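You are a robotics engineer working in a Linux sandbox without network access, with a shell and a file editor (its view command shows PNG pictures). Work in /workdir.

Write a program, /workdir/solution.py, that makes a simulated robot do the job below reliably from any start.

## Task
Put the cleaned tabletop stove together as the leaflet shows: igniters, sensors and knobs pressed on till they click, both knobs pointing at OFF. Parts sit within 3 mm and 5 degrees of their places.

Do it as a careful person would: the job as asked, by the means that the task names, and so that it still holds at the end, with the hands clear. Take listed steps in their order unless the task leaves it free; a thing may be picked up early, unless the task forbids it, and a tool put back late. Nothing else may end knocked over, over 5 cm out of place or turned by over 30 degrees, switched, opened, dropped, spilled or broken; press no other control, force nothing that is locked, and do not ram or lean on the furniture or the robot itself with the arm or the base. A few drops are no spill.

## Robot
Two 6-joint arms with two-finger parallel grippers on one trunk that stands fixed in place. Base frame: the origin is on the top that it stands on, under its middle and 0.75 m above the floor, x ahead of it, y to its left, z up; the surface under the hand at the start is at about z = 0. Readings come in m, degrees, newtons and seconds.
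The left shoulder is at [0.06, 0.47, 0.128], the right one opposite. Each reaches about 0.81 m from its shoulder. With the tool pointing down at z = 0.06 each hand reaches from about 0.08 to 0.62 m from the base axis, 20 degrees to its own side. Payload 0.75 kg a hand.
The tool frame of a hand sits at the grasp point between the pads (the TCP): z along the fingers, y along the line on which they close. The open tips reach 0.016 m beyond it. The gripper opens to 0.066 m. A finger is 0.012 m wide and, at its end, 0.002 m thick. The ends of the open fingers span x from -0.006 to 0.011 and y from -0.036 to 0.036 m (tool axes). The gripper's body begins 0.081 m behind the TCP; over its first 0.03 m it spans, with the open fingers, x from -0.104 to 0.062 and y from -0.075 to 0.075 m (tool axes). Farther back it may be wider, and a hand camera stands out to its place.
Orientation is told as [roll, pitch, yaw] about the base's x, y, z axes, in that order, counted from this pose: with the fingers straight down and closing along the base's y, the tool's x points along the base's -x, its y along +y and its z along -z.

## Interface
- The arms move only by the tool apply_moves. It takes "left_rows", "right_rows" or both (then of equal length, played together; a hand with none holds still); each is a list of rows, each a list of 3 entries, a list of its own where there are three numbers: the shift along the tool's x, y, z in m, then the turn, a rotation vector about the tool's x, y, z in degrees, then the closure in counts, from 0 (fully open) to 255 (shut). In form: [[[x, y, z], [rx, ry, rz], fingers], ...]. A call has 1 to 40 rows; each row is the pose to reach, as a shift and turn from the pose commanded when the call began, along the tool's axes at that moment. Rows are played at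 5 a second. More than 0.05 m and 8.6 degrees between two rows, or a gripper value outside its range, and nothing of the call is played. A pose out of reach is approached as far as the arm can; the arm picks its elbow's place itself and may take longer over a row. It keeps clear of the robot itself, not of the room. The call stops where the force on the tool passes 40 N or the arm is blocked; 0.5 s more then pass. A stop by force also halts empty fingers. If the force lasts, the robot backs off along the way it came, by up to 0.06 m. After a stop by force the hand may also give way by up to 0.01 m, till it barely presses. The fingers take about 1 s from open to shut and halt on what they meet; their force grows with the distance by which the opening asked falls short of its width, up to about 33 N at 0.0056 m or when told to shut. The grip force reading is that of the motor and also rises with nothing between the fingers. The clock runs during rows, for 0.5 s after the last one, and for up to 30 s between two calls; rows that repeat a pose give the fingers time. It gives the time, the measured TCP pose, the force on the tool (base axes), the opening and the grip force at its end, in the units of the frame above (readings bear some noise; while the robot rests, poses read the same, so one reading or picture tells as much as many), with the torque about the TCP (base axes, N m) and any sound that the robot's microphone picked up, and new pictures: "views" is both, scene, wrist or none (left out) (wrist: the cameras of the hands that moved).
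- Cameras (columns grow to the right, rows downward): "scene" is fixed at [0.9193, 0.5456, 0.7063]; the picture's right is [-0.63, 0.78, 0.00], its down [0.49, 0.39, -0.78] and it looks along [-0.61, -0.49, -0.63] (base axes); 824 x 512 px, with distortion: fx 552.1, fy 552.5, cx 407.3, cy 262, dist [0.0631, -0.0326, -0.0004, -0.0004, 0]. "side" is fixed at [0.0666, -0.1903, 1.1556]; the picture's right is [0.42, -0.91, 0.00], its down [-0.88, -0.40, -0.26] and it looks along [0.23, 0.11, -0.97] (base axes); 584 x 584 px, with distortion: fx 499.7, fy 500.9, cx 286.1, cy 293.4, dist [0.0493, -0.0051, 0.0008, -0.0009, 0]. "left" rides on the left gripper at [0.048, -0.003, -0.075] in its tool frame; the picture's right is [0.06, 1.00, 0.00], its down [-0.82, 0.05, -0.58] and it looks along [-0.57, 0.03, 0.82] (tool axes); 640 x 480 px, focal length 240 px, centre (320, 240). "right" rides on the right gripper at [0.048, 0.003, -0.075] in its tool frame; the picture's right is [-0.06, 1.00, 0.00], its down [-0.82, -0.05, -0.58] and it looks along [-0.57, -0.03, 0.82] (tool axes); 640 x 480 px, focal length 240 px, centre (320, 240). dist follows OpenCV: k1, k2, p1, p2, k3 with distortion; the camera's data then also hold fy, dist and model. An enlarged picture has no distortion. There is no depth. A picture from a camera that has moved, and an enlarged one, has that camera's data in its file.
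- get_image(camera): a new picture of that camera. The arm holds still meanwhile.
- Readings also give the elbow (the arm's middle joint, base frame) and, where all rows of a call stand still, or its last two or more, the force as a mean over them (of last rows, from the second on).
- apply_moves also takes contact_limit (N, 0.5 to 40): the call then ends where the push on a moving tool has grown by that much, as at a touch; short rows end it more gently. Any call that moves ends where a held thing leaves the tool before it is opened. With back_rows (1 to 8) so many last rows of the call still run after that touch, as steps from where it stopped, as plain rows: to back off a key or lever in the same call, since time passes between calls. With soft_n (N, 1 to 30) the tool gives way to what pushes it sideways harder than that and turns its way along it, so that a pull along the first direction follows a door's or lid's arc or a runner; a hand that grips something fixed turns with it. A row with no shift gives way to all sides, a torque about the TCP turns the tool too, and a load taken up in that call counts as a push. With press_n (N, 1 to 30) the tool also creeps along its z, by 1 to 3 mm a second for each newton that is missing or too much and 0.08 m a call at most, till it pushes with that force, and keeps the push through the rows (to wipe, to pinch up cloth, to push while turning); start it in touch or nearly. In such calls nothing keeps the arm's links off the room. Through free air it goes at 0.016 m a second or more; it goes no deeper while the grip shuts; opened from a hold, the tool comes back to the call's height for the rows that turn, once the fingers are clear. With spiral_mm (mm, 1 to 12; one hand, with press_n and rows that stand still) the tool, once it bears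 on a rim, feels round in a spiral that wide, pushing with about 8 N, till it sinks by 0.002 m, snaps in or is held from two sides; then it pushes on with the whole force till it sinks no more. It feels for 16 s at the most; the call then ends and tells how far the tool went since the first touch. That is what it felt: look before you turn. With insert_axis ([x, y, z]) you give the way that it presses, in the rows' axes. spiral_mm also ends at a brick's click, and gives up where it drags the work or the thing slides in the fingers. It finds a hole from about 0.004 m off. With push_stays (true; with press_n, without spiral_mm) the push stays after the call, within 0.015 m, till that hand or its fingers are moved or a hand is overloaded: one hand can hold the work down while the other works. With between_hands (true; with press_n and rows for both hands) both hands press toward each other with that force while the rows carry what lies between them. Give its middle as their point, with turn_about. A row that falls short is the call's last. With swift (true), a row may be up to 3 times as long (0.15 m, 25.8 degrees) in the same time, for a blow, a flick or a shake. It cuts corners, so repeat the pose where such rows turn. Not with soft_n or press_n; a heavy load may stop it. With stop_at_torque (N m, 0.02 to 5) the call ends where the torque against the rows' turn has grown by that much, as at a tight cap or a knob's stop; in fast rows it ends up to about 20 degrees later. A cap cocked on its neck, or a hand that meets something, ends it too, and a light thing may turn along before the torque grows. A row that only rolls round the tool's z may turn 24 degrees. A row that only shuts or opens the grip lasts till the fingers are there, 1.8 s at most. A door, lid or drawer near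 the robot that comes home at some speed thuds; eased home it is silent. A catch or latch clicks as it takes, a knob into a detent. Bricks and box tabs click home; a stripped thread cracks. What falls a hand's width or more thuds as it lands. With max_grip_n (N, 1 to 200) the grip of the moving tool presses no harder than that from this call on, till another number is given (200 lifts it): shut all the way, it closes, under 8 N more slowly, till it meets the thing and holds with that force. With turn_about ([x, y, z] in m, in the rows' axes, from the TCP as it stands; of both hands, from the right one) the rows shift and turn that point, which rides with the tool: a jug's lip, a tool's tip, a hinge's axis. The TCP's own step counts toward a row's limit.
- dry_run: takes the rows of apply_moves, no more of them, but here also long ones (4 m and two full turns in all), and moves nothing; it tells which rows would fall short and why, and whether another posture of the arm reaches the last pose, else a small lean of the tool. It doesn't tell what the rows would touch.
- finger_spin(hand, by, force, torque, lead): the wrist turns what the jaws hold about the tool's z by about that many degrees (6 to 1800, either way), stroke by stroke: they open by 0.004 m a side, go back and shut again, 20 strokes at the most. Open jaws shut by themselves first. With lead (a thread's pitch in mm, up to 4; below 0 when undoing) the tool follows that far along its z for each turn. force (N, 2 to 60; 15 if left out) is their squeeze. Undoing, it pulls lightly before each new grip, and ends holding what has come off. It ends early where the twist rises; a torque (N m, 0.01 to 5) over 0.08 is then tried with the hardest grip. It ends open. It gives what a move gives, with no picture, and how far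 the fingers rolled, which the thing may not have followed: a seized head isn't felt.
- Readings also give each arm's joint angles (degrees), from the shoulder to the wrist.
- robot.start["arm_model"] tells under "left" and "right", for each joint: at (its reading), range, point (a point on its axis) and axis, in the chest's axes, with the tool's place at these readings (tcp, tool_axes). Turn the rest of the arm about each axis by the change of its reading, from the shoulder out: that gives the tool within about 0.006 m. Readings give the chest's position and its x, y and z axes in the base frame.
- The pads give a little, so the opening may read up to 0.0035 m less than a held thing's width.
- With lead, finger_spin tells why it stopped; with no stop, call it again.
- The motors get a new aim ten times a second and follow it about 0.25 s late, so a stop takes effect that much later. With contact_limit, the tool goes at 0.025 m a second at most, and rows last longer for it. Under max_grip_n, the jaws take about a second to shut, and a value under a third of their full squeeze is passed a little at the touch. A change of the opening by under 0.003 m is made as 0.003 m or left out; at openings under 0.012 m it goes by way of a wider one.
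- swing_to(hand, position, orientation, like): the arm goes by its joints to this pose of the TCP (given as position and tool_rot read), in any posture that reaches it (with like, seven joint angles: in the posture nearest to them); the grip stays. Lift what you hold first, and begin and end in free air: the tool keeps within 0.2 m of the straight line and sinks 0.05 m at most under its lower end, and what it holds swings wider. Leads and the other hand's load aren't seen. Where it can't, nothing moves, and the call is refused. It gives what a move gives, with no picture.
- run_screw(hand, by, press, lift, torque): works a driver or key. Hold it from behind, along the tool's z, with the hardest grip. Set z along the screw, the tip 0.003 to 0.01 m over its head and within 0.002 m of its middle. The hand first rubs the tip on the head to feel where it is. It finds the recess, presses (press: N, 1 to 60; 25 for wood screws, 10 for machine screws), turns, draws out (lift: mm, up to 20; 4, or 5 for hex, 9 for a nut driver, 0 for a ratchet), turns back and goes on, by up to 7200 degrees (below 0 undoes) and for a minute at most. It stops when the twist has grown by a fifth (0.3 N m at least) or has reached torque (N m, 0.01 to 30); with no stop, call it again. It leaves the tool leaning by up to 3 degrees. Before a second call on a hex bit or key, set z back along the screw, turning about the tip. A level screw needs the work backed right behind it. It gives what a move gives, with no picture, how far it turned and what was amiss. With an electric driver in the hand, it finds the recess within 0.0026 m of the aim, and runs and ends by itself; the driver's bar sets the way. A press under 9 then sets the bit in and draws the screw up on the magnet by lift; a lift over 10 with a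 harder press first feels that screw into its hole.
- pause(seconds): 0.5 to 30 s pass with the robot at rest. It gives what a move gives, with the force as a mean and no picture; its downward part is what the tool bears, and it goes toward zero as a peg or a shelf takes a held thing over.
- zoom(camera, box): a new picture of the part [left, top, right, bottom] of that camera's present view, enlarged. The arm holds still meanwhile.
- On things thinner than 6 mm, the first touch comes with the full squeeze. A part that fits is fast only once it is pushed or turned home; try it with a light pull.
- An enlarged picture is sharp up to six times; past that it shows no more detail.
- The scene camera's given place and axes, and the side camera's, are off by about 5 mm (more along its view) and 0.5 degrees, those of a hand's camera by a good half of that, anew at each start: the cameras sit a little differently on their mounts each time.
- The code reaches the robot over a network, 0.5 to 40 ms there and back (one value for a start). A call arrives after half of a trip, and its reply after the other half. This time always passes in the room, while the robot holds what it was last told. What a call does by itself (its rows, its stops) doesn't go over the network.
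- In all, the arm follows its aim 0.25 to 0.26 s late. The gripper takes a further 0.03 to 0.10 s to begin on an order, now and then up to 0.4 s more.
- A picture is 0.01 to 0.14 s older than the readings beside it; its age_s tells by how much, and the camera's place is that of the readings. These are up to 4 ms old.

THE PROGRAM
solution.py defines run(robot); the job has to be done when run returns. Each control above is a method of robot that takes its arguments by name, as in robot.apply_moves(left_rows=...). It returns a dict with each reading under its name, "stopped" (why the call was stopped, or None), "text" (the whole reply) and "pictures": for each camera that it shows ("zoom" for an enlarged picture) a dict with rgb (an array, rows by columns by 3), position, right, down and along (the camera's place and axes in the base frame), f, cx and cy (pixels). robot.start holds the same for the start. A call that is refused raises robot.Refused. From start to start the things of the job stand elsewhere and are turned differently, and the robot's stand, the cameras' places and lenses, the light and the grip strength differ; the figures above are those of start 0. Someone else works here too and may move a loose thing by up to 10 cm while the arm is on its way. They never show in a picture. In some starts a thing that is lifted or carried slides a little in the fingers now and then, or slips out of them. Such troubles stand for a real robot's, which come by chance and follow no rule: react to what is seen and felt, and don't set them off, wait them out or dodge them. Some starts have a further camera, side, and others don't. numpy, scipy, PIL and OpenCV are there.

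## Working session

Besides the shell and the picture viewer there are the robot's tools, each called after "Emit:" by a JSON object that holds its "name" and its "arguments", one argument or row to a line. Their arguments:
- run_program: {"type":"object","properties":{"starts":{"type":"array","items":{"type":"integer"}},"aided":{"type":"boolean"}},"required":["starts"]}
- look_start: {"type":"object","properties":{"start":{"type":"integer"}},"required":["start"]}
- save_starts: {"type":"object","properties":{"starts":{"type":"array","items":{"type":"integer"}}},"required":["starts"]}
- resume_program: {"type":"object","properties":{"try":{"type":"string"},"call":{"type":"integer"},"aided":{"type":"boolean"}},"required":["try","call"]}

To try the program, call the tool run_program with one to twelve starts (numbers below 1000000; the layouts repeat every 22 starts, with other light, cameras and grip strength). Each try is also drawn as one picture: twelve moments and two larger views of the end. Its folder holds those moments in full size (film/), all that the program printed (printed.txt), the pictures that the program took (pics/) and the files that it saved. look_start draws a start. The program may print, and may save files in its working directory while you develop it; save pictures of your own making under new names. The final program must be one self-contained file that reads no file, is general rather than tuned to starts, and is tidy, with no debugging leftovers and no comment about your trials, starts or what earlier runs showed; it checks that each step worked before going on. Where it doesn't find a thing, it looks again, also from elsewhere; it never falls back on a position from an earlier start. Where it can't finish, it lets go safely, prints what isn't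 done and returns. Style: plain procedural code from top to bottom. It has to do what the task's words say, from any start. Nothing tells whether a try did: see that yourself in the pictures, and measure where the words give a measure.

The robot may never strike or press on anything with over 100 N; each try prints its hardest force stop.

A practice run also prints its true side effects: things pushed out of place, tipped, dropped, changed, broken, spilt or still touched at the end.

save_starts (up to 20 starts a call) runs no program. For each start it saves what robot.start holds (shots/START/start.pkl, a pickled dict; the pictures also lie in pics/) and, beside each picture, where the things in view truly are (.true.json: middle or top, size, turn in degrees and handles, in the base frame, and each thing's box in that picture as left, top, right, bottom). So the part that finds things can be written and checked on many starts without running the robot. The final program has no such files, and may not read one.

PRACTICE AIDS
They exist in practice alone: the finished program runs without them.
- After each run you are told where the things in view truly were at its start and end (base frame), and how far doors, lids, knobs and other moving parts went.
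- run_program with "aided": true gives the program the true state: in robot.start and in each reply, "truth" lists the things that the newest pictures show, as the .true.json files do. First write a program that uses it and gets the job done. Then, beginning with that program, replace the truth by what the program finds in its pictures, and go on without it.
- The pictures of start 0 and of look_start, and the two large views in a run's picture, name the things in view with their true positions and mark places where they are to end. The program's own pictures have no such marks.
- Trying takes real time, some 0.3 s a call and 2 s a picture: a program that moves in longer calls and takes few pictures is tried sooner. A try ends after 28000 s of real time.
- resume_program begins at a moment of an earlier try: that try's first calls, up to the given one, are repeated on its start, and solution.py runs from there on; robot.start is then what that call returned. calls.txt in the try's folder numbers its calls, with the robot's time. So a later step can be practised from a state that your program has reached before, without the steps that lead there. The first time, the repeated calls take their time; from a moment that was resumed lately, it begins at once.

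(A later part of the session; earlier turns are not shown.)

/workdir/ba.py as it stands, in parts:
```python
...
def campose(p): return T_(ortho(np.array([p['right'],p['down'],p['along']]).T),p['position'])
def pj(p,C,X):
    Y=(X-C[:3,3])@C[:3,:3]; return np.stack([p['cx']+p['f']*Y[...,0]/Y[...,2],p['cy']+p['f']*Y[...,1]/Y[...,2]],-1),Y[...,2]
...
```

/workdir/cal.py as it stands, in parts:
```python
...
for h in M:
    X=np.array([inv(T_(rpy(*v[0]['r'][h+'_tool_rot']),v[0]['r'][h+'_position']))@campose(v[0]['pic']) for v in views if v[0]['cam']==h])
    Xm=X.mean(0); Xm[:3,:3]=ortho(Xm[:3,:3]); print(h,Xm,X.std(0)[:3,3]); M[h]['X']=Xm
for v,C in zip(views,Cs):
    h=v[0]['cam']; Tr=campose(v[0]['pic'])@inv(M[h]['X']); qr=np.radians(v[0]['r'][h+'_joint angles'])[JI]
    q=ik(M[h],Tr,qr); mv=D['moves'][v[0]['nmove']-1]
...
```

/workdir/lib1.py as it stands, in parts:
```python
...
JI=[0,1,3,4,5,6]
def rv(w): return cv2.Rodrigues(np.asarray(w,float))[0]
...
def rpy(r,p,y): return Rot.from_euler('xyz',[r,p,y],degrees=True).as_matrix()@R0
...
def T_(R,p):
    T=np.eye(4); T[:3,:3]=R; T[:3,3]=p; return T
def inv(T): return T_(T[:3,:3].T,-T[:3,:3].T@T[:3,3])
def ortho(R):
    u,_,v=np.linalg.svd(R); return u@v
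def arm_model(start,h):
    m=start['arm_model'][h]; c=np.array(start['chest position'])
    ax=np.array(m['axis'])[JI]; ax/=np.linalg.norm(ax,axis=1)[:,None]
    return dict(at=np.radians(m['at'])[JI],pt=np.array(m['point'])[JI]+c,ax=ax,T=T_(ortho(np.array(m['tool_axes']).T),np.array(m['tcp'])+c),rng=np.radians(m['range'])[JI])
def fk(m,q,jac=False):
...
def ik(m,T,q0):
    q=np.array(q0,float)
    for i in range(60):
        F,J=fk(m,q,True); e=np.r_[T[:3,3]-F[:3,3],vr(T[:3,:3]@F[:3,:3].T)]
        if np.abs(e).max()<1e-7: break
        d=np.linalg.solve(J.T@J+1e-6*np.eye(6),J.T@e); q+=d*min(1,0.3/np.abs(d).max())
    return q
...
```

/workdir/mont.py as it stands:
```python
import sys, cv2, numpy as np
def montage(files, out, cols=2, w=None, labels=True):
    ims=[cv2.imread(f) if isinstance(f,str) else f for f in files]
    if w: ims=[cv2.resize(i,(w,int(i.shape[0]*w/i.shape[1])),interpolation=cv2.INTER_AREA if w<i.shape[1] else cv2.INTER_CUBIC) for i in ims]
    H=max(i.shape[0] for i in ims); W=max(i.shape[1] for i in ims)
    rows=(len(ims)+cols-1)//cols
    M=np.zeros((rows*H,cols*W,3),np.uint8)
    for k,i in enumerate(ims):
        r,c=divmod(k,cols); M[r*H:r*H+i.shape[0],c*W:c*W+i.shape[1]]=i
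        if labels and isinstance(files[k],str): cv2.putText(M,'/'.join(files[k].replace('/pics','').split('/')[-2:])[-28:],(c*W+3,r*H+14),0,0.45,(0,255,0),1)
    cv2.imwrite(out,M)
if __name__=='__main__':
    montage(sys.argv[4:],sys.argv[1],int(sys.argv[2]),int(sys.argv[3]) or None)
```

View /workdir/tmp/a.png

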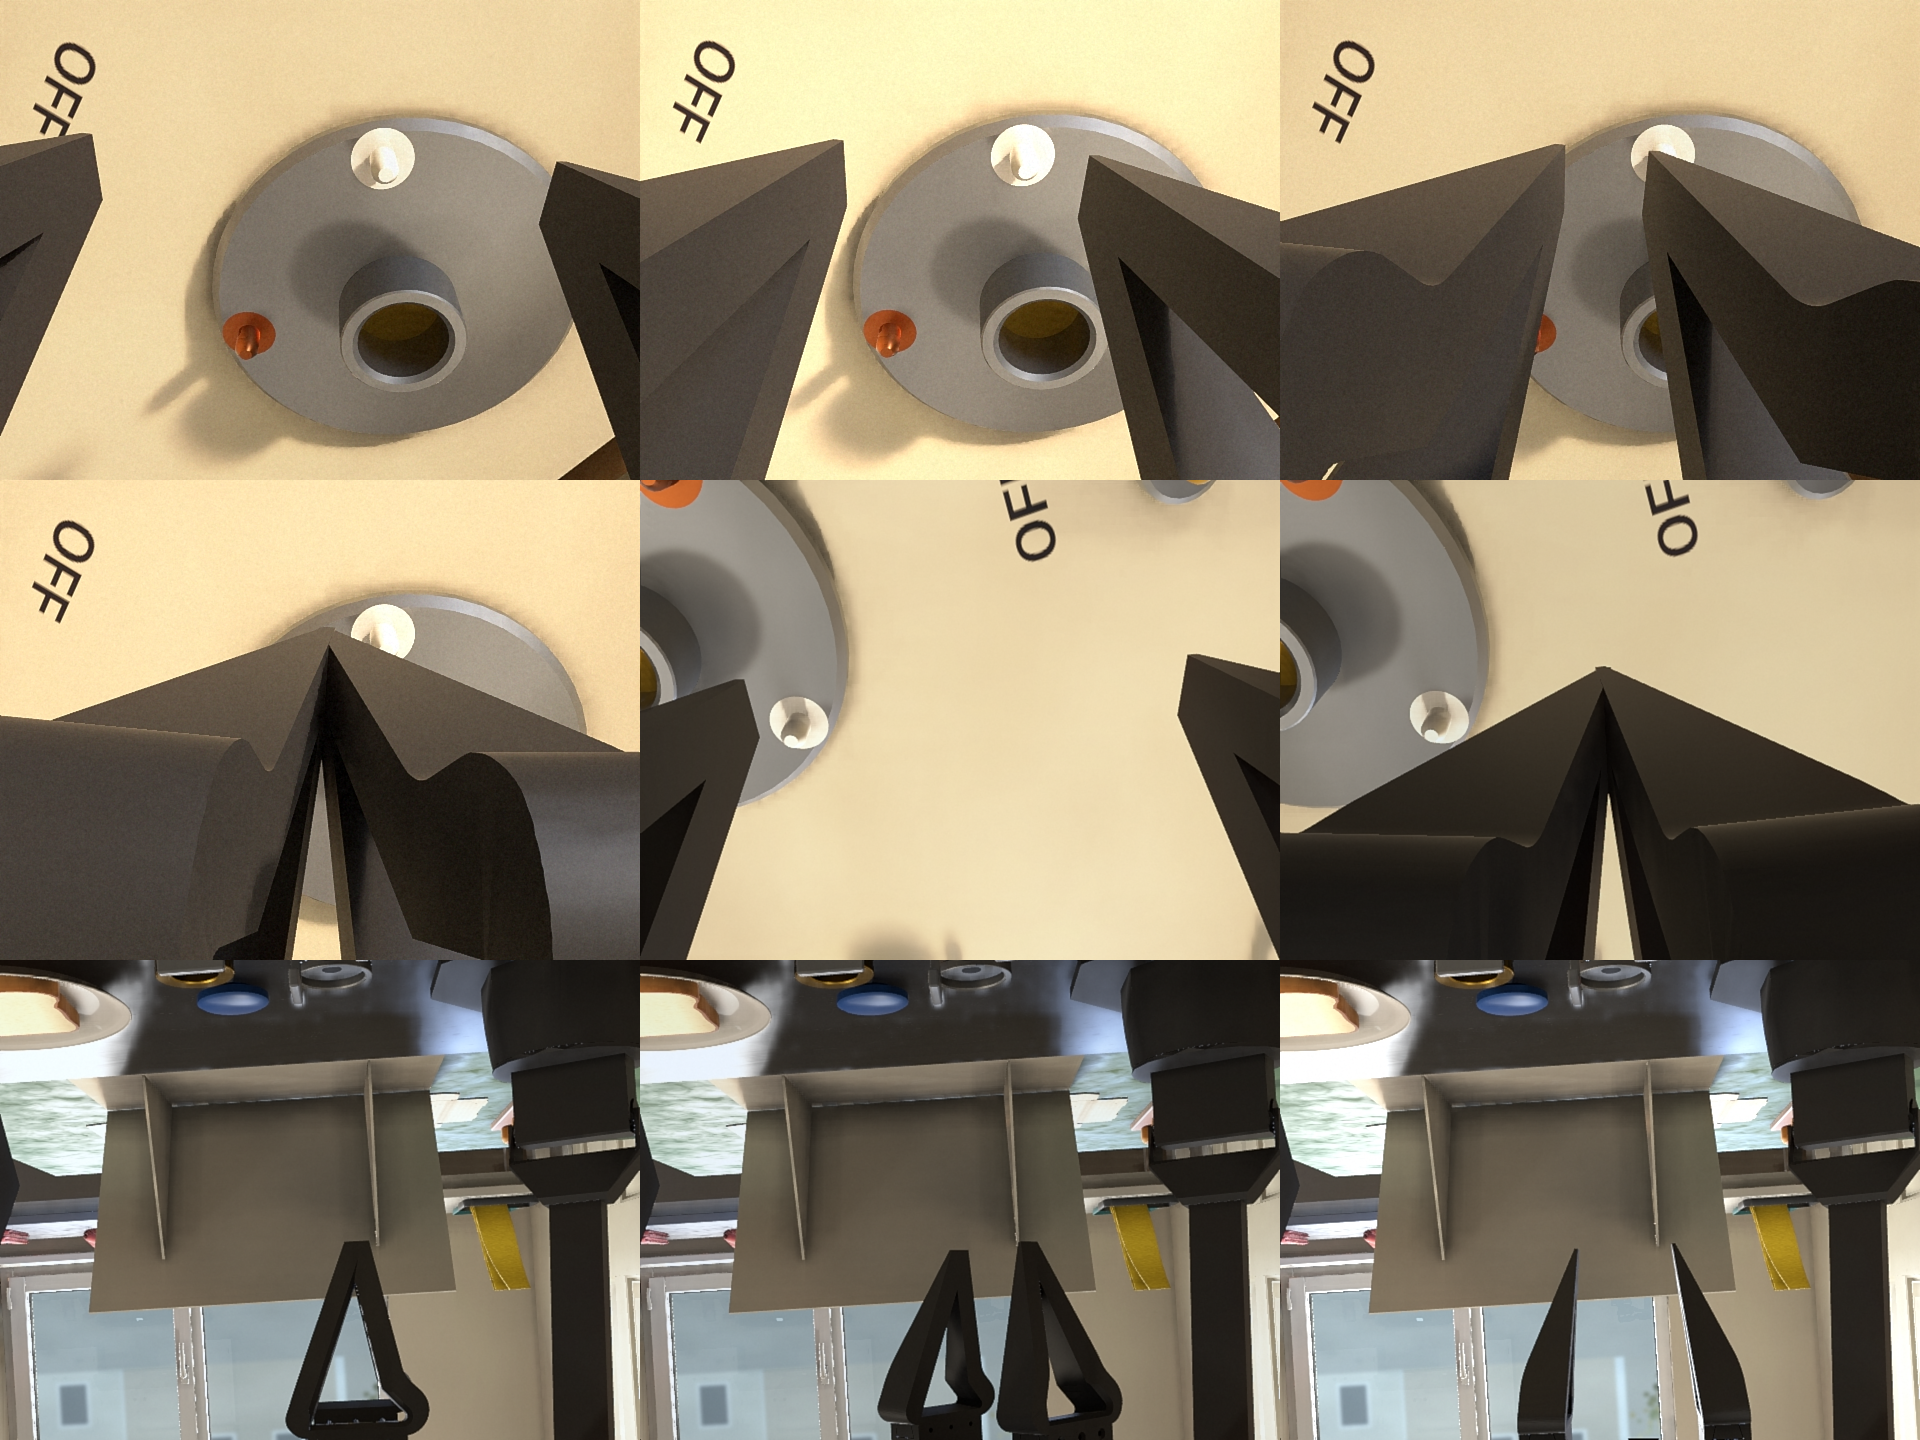

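```bash
cd /workdir; cat > c0.py <<'E'
from ba import *
OFF={'left':np.radians([-0.14,0.2,-0.45,1.6,-0.87,-2.36]),'right':np.radians([0.16,0.13,-0.03,-1.88,1.11,2.86])}
XM={'left':np.array([[ 0.0608,-0.8166,-0.574,0.0479],[0.9982,0.049,0.0359,-0.0031],[-0.0012,-0.5751,0.8181,-0.0749],[0,0,0,1.]]),'right':np.array([[-0.0587,-0.8163,-0.5747,0.0467],[0.9983,-0.048,-0.0336,0.0024],[-0.0001,-0.5757,0.8177,-0.0744],[0,0,0,1.]])}
for h in XM: XM[h][:3,:3]=ortho(XM[h][:3,:3])
DX={'left':T_(rv(np.radians([-.45,-.11,-.03])),[-.0005,.0031,.0066]),'right':T_(rv(np.radians([-.14,-.11,-.02])),[-.0006,-.0007,.0017])}
def truetool(D,l,h):
    m=arm_model(D['start'],h); r=l['r']
    Tr=T_(rpy(*r[h+'_tool_rot']),r[h+'_position'])
    if l['cam']==h: Tr=campose(l['pic'])@inv(XM[h])
    return fk(m,ik(m,Tr,np.radians(r[h+'_joint angles'])[JI])+OFF[h])
def truecam(D,l): return truetool(D,l,l['cam'])@XM[l['cam']]@DX[l['cam']]
def ortho_view(p,C,O,u,v,ur,vr_,res=0.0002,grid=0.01):
    """resample the picture on the plane O+a*u+b*v"""
    a=np.arange(ur[0],ur[1],res); b=np.arange(vr_[1],vr_[0],-res)
    X=O+a[None,:,None]*u+b[:,None,None]*v; uv,_=pj(p,C,X); uv=(uv-.5).astype(np.float32)
    im=cv2.remap(p['rgb'][:,:,::-1],uv[...,0],uv[...,1],cv2.INTER_CUBIC).copy()
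    ov=im.copy()
    for g in np.arange(np.ceil(ur[0]/grid),ur[1]/grid):
        x=int(round((g*grid-ur[0])/res)); cv2.line(ov,(x,0),(x,im.shape[0]),(0,255,0)); cv2.putText(im,'%d'%round(g*grid*1e3),(x+1,10),0,.35,(0,255,255))
    for g in np.arange(np.ceil(vr_[0]/grid),vr_[1]/grid):
        y=int(round((vr_[1]-g*grid)/res)); cv2.line(ov,(0,y),(im.shape[1],y),(0,255,0)); cv2.putText(im,'%d'%round(g*grid*1e3),(0,y-1),0,.35,(0,255,255))
    return cv2.addWeighted(im,.75,ov,.25,0)
E
cat > fing.py <<'E'
from c0 import *
import mont
D=pickle.load(open('runs/006_start0/log.pkl','rb'))
k=[l for l in D['log'] if l['tag']=='look']
ims=[]
for i,u,o in ((1,0,[0,-.02,0]),(5,1,[0,0,0]),(0,0,[0,-.02,0]),(4,1,[0,0,0])):
    l=k[i]; C=truecam(D,l); T=truetool(D,l,'left')
    s=1 if i%2 else 2.5
    im=ortho_view(l['pic'],C,T[:3,3]+T[:3,:3]@o,T[:3,u],-T[:3,2],(-.05*s,.05*s),(-.025*s,.065*s),.00015*s)
    ims.append((255*(im/255.)**.6).astype(np.uint8))
mont.montage(ims,'tmp/a.png',2)
E
python3 fing.py
```

```text
(no output)
```

View /workdir/tmp/a.png

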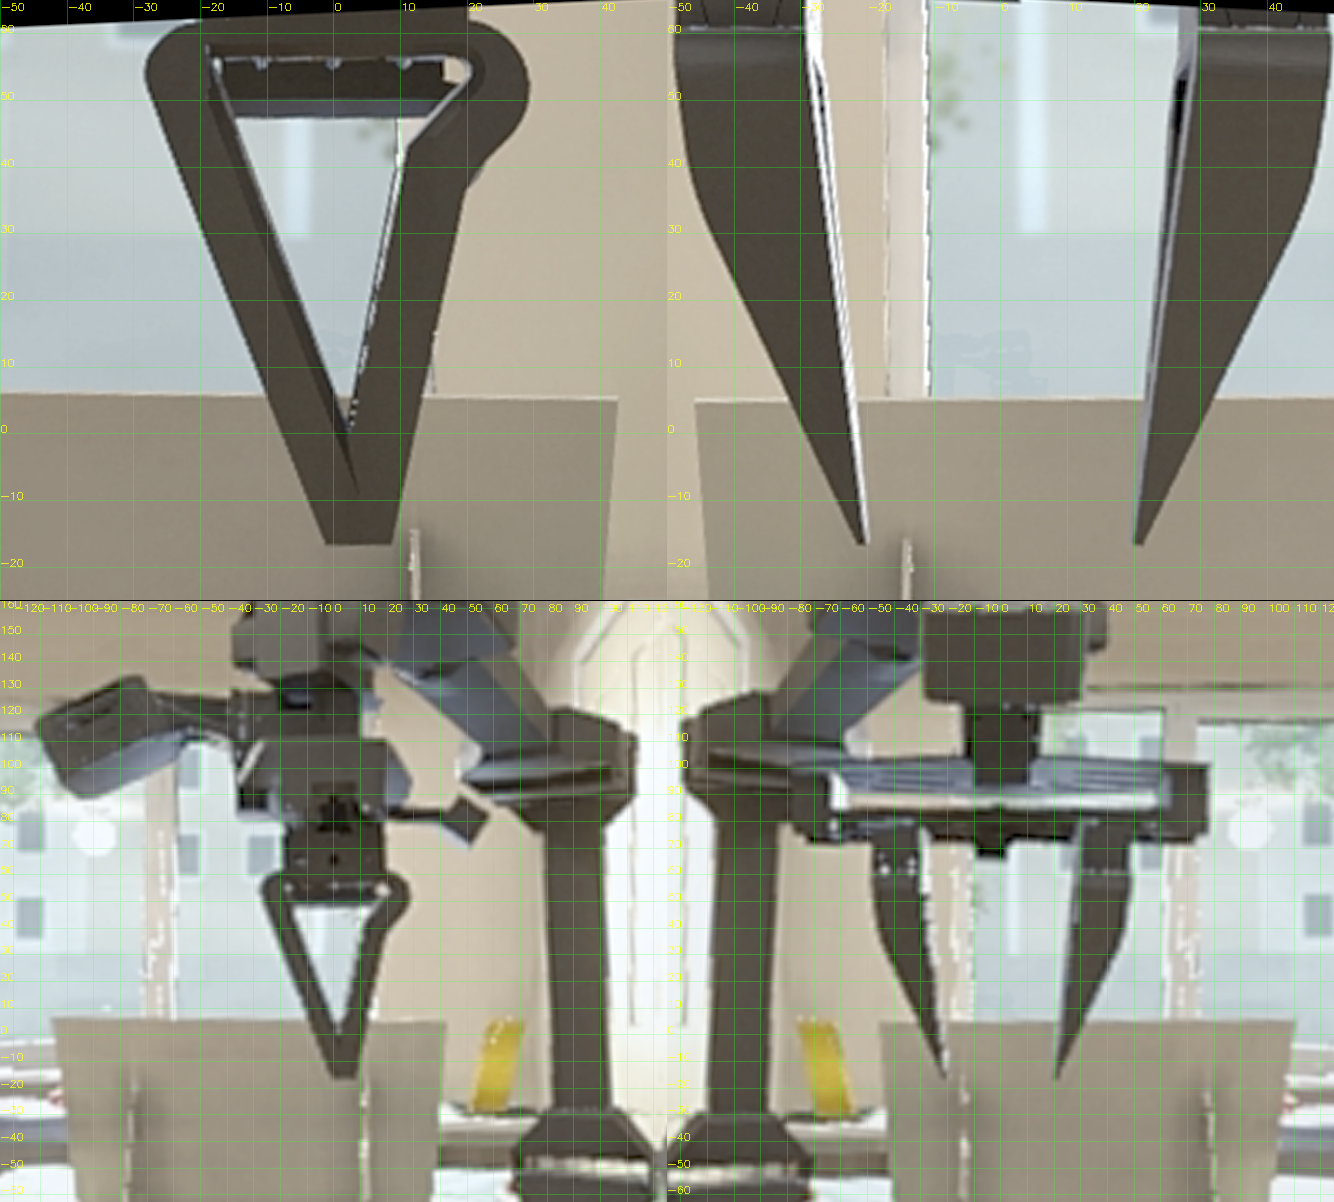

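```bash
cd /workdir; ls; echo; cat lib1.py; echo ------; cat lib2.py; echo ------; cat c0.py
```

```text
ba.py
ba1.py
ba2.py
blob.py
c0.py
cal.py
cal2.py
exp.py
fing.py
lib0.py
lib1.py
lib2.py
mont.py
pics
runs
shots
solution.py
start0
tmp
tri.py

import numpy as np, pickle, time, os, cv2
from scipy.spatial.transform import Rotation as Rot
R0=np.diag([-1.,1,-1])
np.set_printoptions(precision=4,suppress=True,linewidth=200)
JI=[0,1,3,4,5,6]
def rv(w): return cv2.Rodrigues(np.asarray(w,float))[0]
def vr(R): return Rot.from_matrix(R).as_rotvec()
def rpy(r,p,y): return Rot.from_euler('xyz',[r,p,y],degrees=True).as_matrix()@R0
def eul(R): return Rot.from_matrix(R@R0).as_euler('xyz',degrees=True)
def T_(R,p):
    T=np.eye(4); T[:3,:3]=R; T[:3,3]=p; return T
def inv(T): return T_(T[:3,:3].T,-T[:3,:3].T@T[:3,3])
def ortho(R):
    u,_,v=np.linalg.svd(R); return u@v
def arm_model(start,h):
    m=start['arm_model'][h]; c=np.array(start['chest position'])
    ax=np.array(m['axis'])[JI]; ax/=np.linalg.norm(ax,axis=1)[:,None]
    return dict(at=np.radians(m['at'])[JI],pt=np.array(m['point'])[JI]+c,ax=ax,T=T_(ortho(np.array(m['tool_axes']).T),np.array(m['tcp'])+c),rng=np.radians(m['range'])[JI])
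def fk(m,q,jac=False):
    T=np.eye(4); A=[];P=[]
    for j in range(6):
        A.append(T[:3,:3]@m['ax'][j]); P.append(T[:3,:3]@m['pt'][j]+T[:3,3])
        R=rv(m['ax'][j]*(q[j]-m['at'][j])); T=T@T_(R,m['pt'][j]-R@m['pt'][j])
    T=T@m['T']
    if not jac: return T
    A=np.array(A);P=np.array(P)
    return T,np.vstack([np.cross(A,T[:3,3]-P).T,A.T])
def ik(m,T,q0):
    q=np.array(q0,float)
    for i in range(60):
        F,J=fk(m,q,True); e=np.r_[T[:3,3]-F[:3,3],vr(T[:3,:3]@F[:3,:3].T)]
        if np.abs(e).max()<1e-7: break
        d=np.linalg.solve(J.T@J+1e-6*np.eye(6),J.T@e); q+=d*min(1,0.3/np.abs(d).max())
    return q
S={}
def init(robot):
    S['robot']=robot; S['r']=robot.start; S['grip']={'left':0,'right':0}; S['log']=[]; S['moves']=[]
    S['m']={h:arm_model(robot.start,h) for h in('left','right')}
    S['cmd']={h:T_(rpy(0,0,0),np.array(robot.start[h+'_position'])+[0,0,0.006]) for h in('left','right')}
    S['start']={k:v for k,v in robot.start.items()}
def meas(h): return T_(rpy(*S['r'][h+'_tool_rot']),S['r'][h+'_position'])
def qmeas(h): return ik(S['m'][h],meas(h),np.radians(S['r'][h+'_joint angles'])[JI])
def qcmd(h): return ik(S['m'][h],S['cmd'][h],np.radians(S['r'][h+'_joint angles'])[JI])
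def show(h,tag=''):
    r=S['r']; q=qmeas(h); qc=qcmd(h)
    S['moves'].append(dict(h=h,tag=tag,q=q,qc=qc,r={k:v for k,v in r.items() if k not in('pictures','truth')}))
    print(tag,h,'t',r['clock'],'p',r[h+'_position'],'q',np.round(np.degrees(q),2),'q-qc',np.round(np.degrees(q-qc),2),'F',r[h+'_contact_force'],'T',r[h+'_torque'],'gap',r[h+'_finger_gap'],r[h+'_gripper_force'],r['stopped'])
def go(h,T,grip=None,step=0.03,hold=1,tag='',**kw):
    C=S['cmd'][h]
    if grip is not None: S['grip'][h]=grip
    D=inv(C)@T; d=D[:3,3]; w=np.degrees(vr(D[:3,:3]))
    n=int(max(1,np.ceil(np.linalg.norm(d)/step),np.ceil(np.linalg.norm(w)/7)))
    rows=[[list(map(float,d*min(1,k/n))),list(map(float,w*min(1,k/n))),S['grip'][h]] for k in range(1,n+1+hold)]
    kw.setdefault('views','none')
    S['r']=S['robot'].apply_moves(**{h+'_rows':rows},**kw)
    S['cmd'][h]=T
    show(h,tag)
    return S['r']
def P(x,y,z,yaw=0,tilt=0): 
    return T_(rv([0,0,np.radians(yaw)])@rv([0,-np.radians(tilt),0])@R0,[x,y,z])
def snap(h,box=None,tag=''):
    r=S['robot'].get_image(camera=h) if box is None else S['robot'].zoom(camera=h,box=box)
    pic=list(r['pictures'].values())[0]
    S['log'].append(dict(tag=tag,cam=h,pic=pic,r={k:v for k,v in S['r'].items() if k!='pictures'},truth=r.get('truth'),nmove=len(S['moves'])))
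    return pic
def proj(pic,P):
    d=np.asarray(P)-pic['position']
    z=d@pic['along']
    return np.stack([pic['cx']+pic['f']*(d@pic['right'])/z,pic['cy']+pic['f']*(d@pic['down'])/z],-1)
def save(name='log.pkl'): pickle.dump(dict(log=S['log'],moves=S['moves'],start=S['start']),open(name,'wb'))
------
OFF={'left':np.radians([-0.14,0.2,-0.45,1.6,-0.87,-2.36]),'right':np.radians([0.16,0.13,-0.03,-1.88,1.11,2.86])}
def toread(h,T):
    m=S['m'][h]; q=ik(m,T,qmeas(h)); return fk(m,q-OFF[h])
def true(h): return fk(S['m'][h],qmeas(h)+OFF[h])
def got(h,T,fix=0,**kw):
    Tr=toread(h,T); go(h,Tr,**kw)
    m=S['m'][h]; qd=ik(m,Tr,qmeas(h))
    for i in range(fix):
        go(h,fk(m,qcmd(h)+qd-qmeas(h)),hold=1,tag='fix')
def swing(h,T):
    r=S['robot'].swing_to(hand=h,position=list(map(float,T[:3,3])),orientation=list(map(float,eul(T[:3,:3])))); S['r']=r; S['cmd'][h]=T; show(h,'swing')
------
from ba import *
OFF={'left':np.radians([-0.14,0.2,-0.45,1.6,-0.87,-2.36]),'right':np.radians([0.16,0.13,-0.03,-1.88,1.11,2.86])}
XM={'left':np.array([[ 0.0608,-0.8166,-0.574,0.0479],[0.9982,0.049,0.0359,-0.0031],[-0.0012,-0.5751,0.8181,-0.0749],[0,0,0,1.]]),'right':np.array([[-0.0587,-0.8163,-0.5747,0.0467],[0.9983,-0.048,-0.0336,0.0024],[-0.0001,-0.5757,0.8177,-0.0744],[0,0,0,1.]])}
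for h in XM: XM[h][:3,:3]=ortho(XM[h][:3,:3])
DX={'left':T_(rv(np.radians([-.45,-.11,-.03])),[-.0005,.0031,.0066]),'right':T_(rv(np.radians([-.14,-.11,-.02])),[-.0006,-.0007,.0017])}
def truetool(D,l,h):
    m=arm_model(D['start'],h); r=l['r']
    Tr=T_(rpy(*r[h+'_tool_rot']),r[h+'_position'])
    if l['cam']==h: Tr=campose(l['pic'])@inv(XM[h])
    return fk(m,ik(m,Tr,np.radians(r[h+'_joint angles'])[JI])+OFF[h])
def truecam(D,l): return truetool(D,l,l['cam'])@XM[l['cam']]@DX[l['cam']]
def ortho_view(p,C,O,u,v,ur,vr_,res=0.0002,grid=0.01):
    """resample the picture on the plane O+a*u+b*v"""
    a=np.arange(ur[0],ur[1],res); b=np.arange(vr_[1],vr_[0],-res)
    X=O+a[None,:,None]*u+b[:,None,None]*v; uv,_=pj(p,C,X); uv=(uv-.5).astype(np.float32)
    im=cv2.remap(p['rgb'][:,:,::-1],uv[...,0],uv[...,1],cv2.INTER_CUBIC).copy()
    ov=im.copy()
    for g in np.arange(np.ceil(ur[0]/grid),ur[1]/grid):
        x=int(round((g*grid-ur[0])/res)); cv2.line(ov,(x,0),(x,im.shape[0]),(0,255,0)); cv2.putText(im,'%d'%round(g*grid*1e3),(x+1,10),0,.35,(0,255,255))
    for g in np.arange(np.ceil(vr_[0]/grid),vr_[1]/grid):
        y=int(round((vr_[1]-g*grid)/res)); cv2.line(ov,(0,y),(im.shape[1],y),(0,255,0)); cv2.putText(im,'%d'%round(g*grid*1e3),(0,y-1),0,.35,(0,255,255))
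    return cv2.addWeighted(im,.75,ov,.25,0)
```

```bash
cd /workdir; cat ba.py; echo ------; cat ba1.py; echo -----; cat cal2.py; echo ----; cat exp.py
```

```text
from lib1 import *
from scipy.optimize import least_squares
from scipy.ndimage import gaussian_filter1d
def campose(p): return T_(ortho(np.array([p['right'],p['down'],p['along']]).T),p['position'])
def pj(p,C,X):
    Y=(X-C[:3,3])@C[:3,:3]; return np.stack([p['cx']+p['f']*Y[...,0]/Y[...,2],p['cy']+p['f']*Y[...,1]/Y[...,2]],-1),Y[...,2]
def circ(c,r,z,n=48):
    a=np.arange(n)*2*np.pi/n; return np.stack([c[0]+r*np.cos(a),c[1]+r*np.sin(a),np.full(n,z)],-1)
def profiles(img,uv,n,L,step=0.5):
    s=np.arange(-L,L+1e-6,step); t=np.stack([-n[:,1],n[:,0]],-1)
    out=0
    for k in(-1,0,1):
        q=(uv[:,None]+s[None,:,None]*n[:,None]+k*t[:,None]-0.5).astype(np.float32)
        out=out+cv2.remap(img,q[...,0],q[...,1],cv2.INTER_LINEAR,borderMode=cv2.BORDER_REPLICATE)/3
    return s,out
def resample(X,uv,step,closed=True):
    """indices (float) along polyline so that points are step px apart"""
    if closed: uv=np.vstack([uv,uv[:1]])
    s=np.r_[0,np.cumsum(np.linalg.norm(np.diff(uv,axis=0),axis=1))]
    n=int(np.clip(s[-1]/step,12,400)); t=(np.arange(n)+.5)*s[-1]/n
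    i=np.clip(np.searchsorted(s,t)-1,0,len(uv)-2); f=(t-s[i])/np.maximum(s[i+1]-s[i],1e-9)
    return i,f
def hull_samples(p,C,X,step=5):
    """returns (i,j,f): sample = X[i]*(1-f)+X[j]*f ; outward normals"""
    uv,z=pj(p,C,X)
    ok=np.nonzero(z>0.01)[0]
    if len(ok)<len(X): 
        # use view-sphere projection toward centroid
        d=X.mean(0)-C[:3,3]; d/=np.linalg.norm(d)
        if ((X-C[:3,3])@d).min()<0.005: d=np.array([0,0,-1.])
        a=np.cross(d,[1,0.3,0.1]); a/=np.linalg.norm(a); b=np.cross(d,a)
        Y=X-C[:3,3]; uv=np.stack([Y@a,Y@b],-1)/(Y@d)[:,None]*p['f']
    h=cv2.convexHull(uv.astype(np.float32),returnPoints=False)[:,0]
    h2=np.roll(h,-1)
    i,f=resample(X[h],uv[h],step)
    I,J=h[i],h2[i]
    Pt=X[I]*(1-f[:,None])+X[J]*f[:,None]
    tn=X[J]-X[I]; tn/=np.linalg.norm(tn,axis=1)[:,None]+1e-12
    a,z=pj(p,C,Pt); b,_=pj(p,C,Pt+1e-4*tn); t=b-a; t/=np.linalg.norm(t,axis=1)[:,None]+1e-12
    n=np.stack([t[:,1],-t[:,0]],-1)
    inn=X.mean(0)-Pt; c,_=pj(p,C,Pt+1e-3*inn); n*=-np.sign(((c-a)*n).sum(1))[:,None]
    H,W=p['rgb'].shape[:2]
    k=(z>0.02)&(a[:,0]>3)&(a[:,0]<W-3)&(a[:,1]>3)&(a[:,1]<H-3)
    return I[k],J[k],f[k],a[k],n[k]
def find_edges(img,uv,n,L,w,sig=1.0):
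    s,pr=profiles(img,uv,n,L+3)
    g=gaussian_filter1d(pr@np.asarray(w,np.float32),sig*2,axis=1,order=1)*2
    g=g[:,6:-6]; s=s[6:-6]
    k=np.argmax(g*np.exp(-.5*(s/L)**2),1); r=np.arange(len(k)); k1=np.clip(k,1,len(s)-2)
    a,b,c=g[r,k1-1],g[r,k1],g[r,k1+1]
    d=s[k1]+np.clip(.5*(a-c)/np.minimum(a-2*b+c,-1e-6),-1,1)*.5
    return d,np.where(k==k1,b,0)
def to_full(p,uv): return np.stack([320+(uv[:,0]-p['cx'])*240.3/p['f'],240+(uv[:,1]-p['cy'])*240.3/p['f']],-1)
------
from ba import *
import mont, sys
D=pickle.load(open('runs/005_start0/log.pkl','rb'))
L=[l for l in D['log'] if l['tag'] in('full','zoom')]
views=[(L[i],L[i+1]) for i in range(0,len(L),2)]
views=views[:19]+views[20:39]
FM={}
for h in('left','right'):
    st=np.array([v[0]['pic']['rgb'].mean(2) for v in views if v[0]['cam']==h])
    m=(np.percentile(st,90,axis=0)<100).astype(np.uint8); m=cv2.morphologyEx(m,cv2.MORPH_OPEN,np.ones((3,3)))
    M=np.zeros_like(m)
    for sl in (np.s_[:,:320],np.s_[:,320:]):
        t=np.zeros_like(m); t[sl]=m[sl]; t[:160]=0
        n,lab,stt,_=cv2.connectedComponentsWithStats(t); k=1+np.argmax(stt[1:,4])
        cv2.fillConvexPoly(M,cv2.convexHull(cv2.findNonZero((lab==k).astype(np.uint8))),1)
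    FM[h]=cv2.dilate(M,np.ones((9,9)))
G=dict(half=.09,R=.045,zp=.005,ch=.001,px=-.0275,py=.0275,rd=.007,sx=-.117,rc=.0085,zc=.008,rt=.0115,zt=.022,x0=-.145,x1=.085,y1=.18,zb=-.055,fil=.004,px2=-.0275)
def shapes(g):
    out=[]
    for s in(1,-1):
        c=np.array([0,s*g['half']])
        out.append(('plate',np.vstack([circ(c,g['R'],0,96),circ(c,g['R'],g['zp']-g['ch'],96),circ(c,g['R']-g['ch'],g['zp'],96)]),[.8,.5,-.7]))
        out.append(('red',circ(c+[g['px'],-g['py']],g['rd'],g['zp']),[-1,.3,.9]))
        out.append(('white',circ(c+[g['px'],g['py']],g['rd'],g['zp']),[-.3,-.3,-.3]))
        out.append(('tube',circ(c,g['rt'],g['zt']),[.3,.3,.3]))
        cc=c+[g['sx'],0]
        out.append(('collar',np.vstack([circ(cc,g['rc'],0),circ(cc,g['rc'],g['zc']-.001),circ(cc,g['rc']-.001,g['zc'])]),[.8,.5,-.7]))
    B=[]; f=g['fil']
    for x,sx in((g['x0'],-1),(g['x1'],1)):
        for sy in(-1,1):
            for z,sz in((0,1),(g['zb'],-1)):
                for a in np.radians([0,45,90]):
                    for b in np.radians([0,30,60,90]):
                        B.append([x-sx*f+sx*f*np.cos(a)*np.cos(b),sy*(g['y1']-f+f*np.sin(a)*np.cos(b)),z-sz*f+sz*f*np.sin(b)])
    out.append(('box',np.array(B),[-.3,-.3,-.2]))
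    return out
def measure(v,C,g,Lpx,use=(0,1)):
    obs=[]
    for u in use:
        p=v[u]['pic']; img=p.setdefault('flt',p['rgb'].astype(np.float32)); zf=p['f']/240.3
        for k,(nm,X,w) in enumerate(shapes(g)):
            I,J,f,uv,n=hull_samples(p,C,X,4)
            if not len(I): continue
            q=np.clip(to_full(p,uv).astype(int),0,[639,479]); ok=FM[v[0]['cam']][q[:,1],q[:,0]]==0
            if u==0 and len(use)>1: ok&=~((q[:,0]>160)&(q[:,0]<480)&(q[:,1]<240))
            if not ok.any(): continue
            I,J,f,uv,n=I[ok],J[ok],f[ok],uv[ok],n[ok]
            l=Lpx*zf
            if nm in('red','white','collar','tube'): l=min(l,5*zf)
            d,st=find_edges(img,uv,n,l,w); ok=st>5
            obs.append((u,k,I[ok],J[ok],f[ok],uv[ok]+d[ok,None]*n[ok],n[ok]))
    return obs
def resid(v,C,sh,obs):
    out=[]
    for u,k,I,J,f,uv,n in obs:
        X=sh[k][1]; a,_=pj(v[u]['pic'],C,X[I]*(1-f[:,None])+X[J]*f[:,None]); out.append(((a-uv)*n).sum(1))
    return np.concatenate(out)
def upd(C,x): return C@T_(rv(x[3:]),x[:3])
def fitpose(v,C,g,Ls=(14,10,6,4,3),use=(0,1)):
    sh=shapes(g)
    for l in Ls:
        obs=measure(v,C,g,l,use)
        r=least_squares(lambda x:np.r_[resid(v,upd(C,x),sh,obs),x[:3]/.005,x[3:]/.05],np.zeros(6),loss='cauchy',f_scale=l/5,x_scale=[.001]*3+[.01]*3)
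        C=upd(C,r.x)
    e=resid(v,C,sh,obs)
    return C,(np.abs(e)<1).sum(),len(e)
def draw(v,C,g,u=0):
    p=v[u]['pic']; im=p['rgb'][:,:,::-1].copy()
    for nm,X,w in shapes(g):
        I,J,f,uv,n=hull_samples(p,C,X,4)
        for a in uv: im[int(a[1]),int(a[0])]=(255,0,0) if nm!='box' else (0,0,255)
    return im
W=T_(np.eye(3),[.427,-.054,.055])
if __name__=='__main__':
    Cs=[]; rng=np.random.default_rng(0); prev={}
    for v in views:
        C0=inv(W)@campose(v[0]['pic']); best=None; h=v[0]['cam']
        for t in range(8):
            x=np.r_[rng.normal(0,.004,3),rng.normal(0,.03,3)]*(t>0)
            Ci=upd(C0,x) if t!=1 or h not in prev else C0@prev[h]
            r=fitpose(v,Ci,G,use=(0,))
            if best is None or r[1]>best[1]: best=r
        prev[h]=inv(C0)@best[0]
        Cs.append(best[0]); print(h,best[1:],prev[h][:3,3]*1e3,np.degrees(vr(prev[h][:3,:3])),flush=True)
    pickle.dump((Cs,G),open('tmp/Cs.pkl','wb'))
    mont.montage([draw(v,C,G) for v,C in zip(views,Cs)][::2],'tmp/a.png',5,400)
-----
from cal import *
def gn(f,x,pri,its=6,sc=1.):
    for it in range(its):
        e=f(x); J=np.array([(f(x+np.eye(len(x))[k]*pri[k]*1e-3)-e)/1e-3 if pri[k]>0 else 0*e for k in range(len(x))]).T
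        w=1/np.sqrt(1+(e/sc)**2); u=x/np.where(pri>0,pri,1)
        x=x-pri*np.linalg.solve(J.T@(J*w[:,None])+np.eye(len(x)),J.T@(w*e)+u)
    return x
def res2(x,use):
    Ws=T_(rv([0,0,x[3]]),W[:3,3]+x[:3]); out=[]
    for i in range(len(data)):
        C=data[i][3].copy(); C[:3,3]*=1+x[-1]
        A=model(x[:-1],i,use)@inv(M[data[i][0]]['X']); B=Ws@C@inv(M[data[i][0]]['X'])
        out.append(np.r_[(B[:3,3]-A[:3,3])*1e3,np.degrees(vr(B[:3,:3]@A[:3,:3].T))*3])
    return np.array(out)
for use in((0,0,0),(1,0,0),(1,1,0),(1,1,1)):
    pri=np.r_[[.02]*3,.05,np.tile(np.r_[[.05]*6,[.003]*3,[.006]*3,[.02*use[0]]*6,[.02*use[1]]*6,[.3*use[2]]*6],2),.05]
    x=gn(lambda x:res2(x,use).ravel()/.3,np.zeros(65),pri); e=res2(x,use)
    print(use,'rms mm',np.sqrt((e[:,:3]**2).mean(0)),'deg',np.sqrt((e[:,3:]**2).mean(0))/3,'stove',W[:3,3]+x[:3],np.degrees(x[3]),'scale',x[-1])
    for p in x[4:-1].reshape(2,-1): print(' off',np.round(np.degrees(p[:6]),2),'cam',np.round(p[6:9]*1e3,1),np.round(np.degrees(p[9:12]),2),'comp',np.round(np.degrees(p[12:18]),2),'lash',np.round(np.degrees(p[18:24]),2),np.round(p[24:],2))
    if use==(1,0,0):
        for i in range(len(data)): print(data[i][0],np.round(e[i,:3],1),np.round(e[i,3:]/3,2))
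----
def run(robot):
    init(robot)
    swing('right',P(.3,-.45,.22)); swing('left',P(.3,.3,.22))
    for h,p in (('left',(.39,.06,.13,-60)),('right',(.36,-.13,.13,75))):
        got(h,P(*p))
        for g in (0,60,120,170,210,240,255):
            go(h,S['cmd'][h],grip=g,hold=3); snap(h,[200,120,440,300],'fing'); snap(h,None,'fingfull')
        if h=='left':
            got(h,P(.36,.09,.10,-50)); got(h,P(.36,.09,.08,-50),fix=1); snap(h,None,'push')
            C=S['cmd'][h].copy()
            for k in range(1,22):
                go(h,T_(np.eye(3),[0,0,-.003*k])@C,tag=f'push{k*3}')
                if k%5==0: snap(h,None,'push')
                if S['r']['stopped'] or S['r'][h+'_contact_force'][2]>30: break
            go(h,C); go(h,T_(np.eye(3),[0,0,.02])@C); go(h,C)
            r=go(h,T_(np.eye(3),[0,0,-.03])@C,step=.003,contact_limit=6); print(r['text'][:300])
            S['cmd'][h]=C
            r=go(h,C,hold=8,press_n=15); print(r['text'][:400]); snap(h,None,'push')
            r=go(h,T_(np.eye(3),[0,0,.04])@C)
            swing(h,P(.3,.3,.22))
    go('right',S['cmd']['right'],grip=0,hold=3)
    got('right',P(.25,-.2,.25,90,55))
    go('left',S['cmd']['left'],grip=100,hold=3)
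    for yaw in (0,-45,-90):
        got('left',P(.25,.12,.25,yaw)); snap('right',None,'look'); snap('right',[240,160,400,280],'look')
    save()
```

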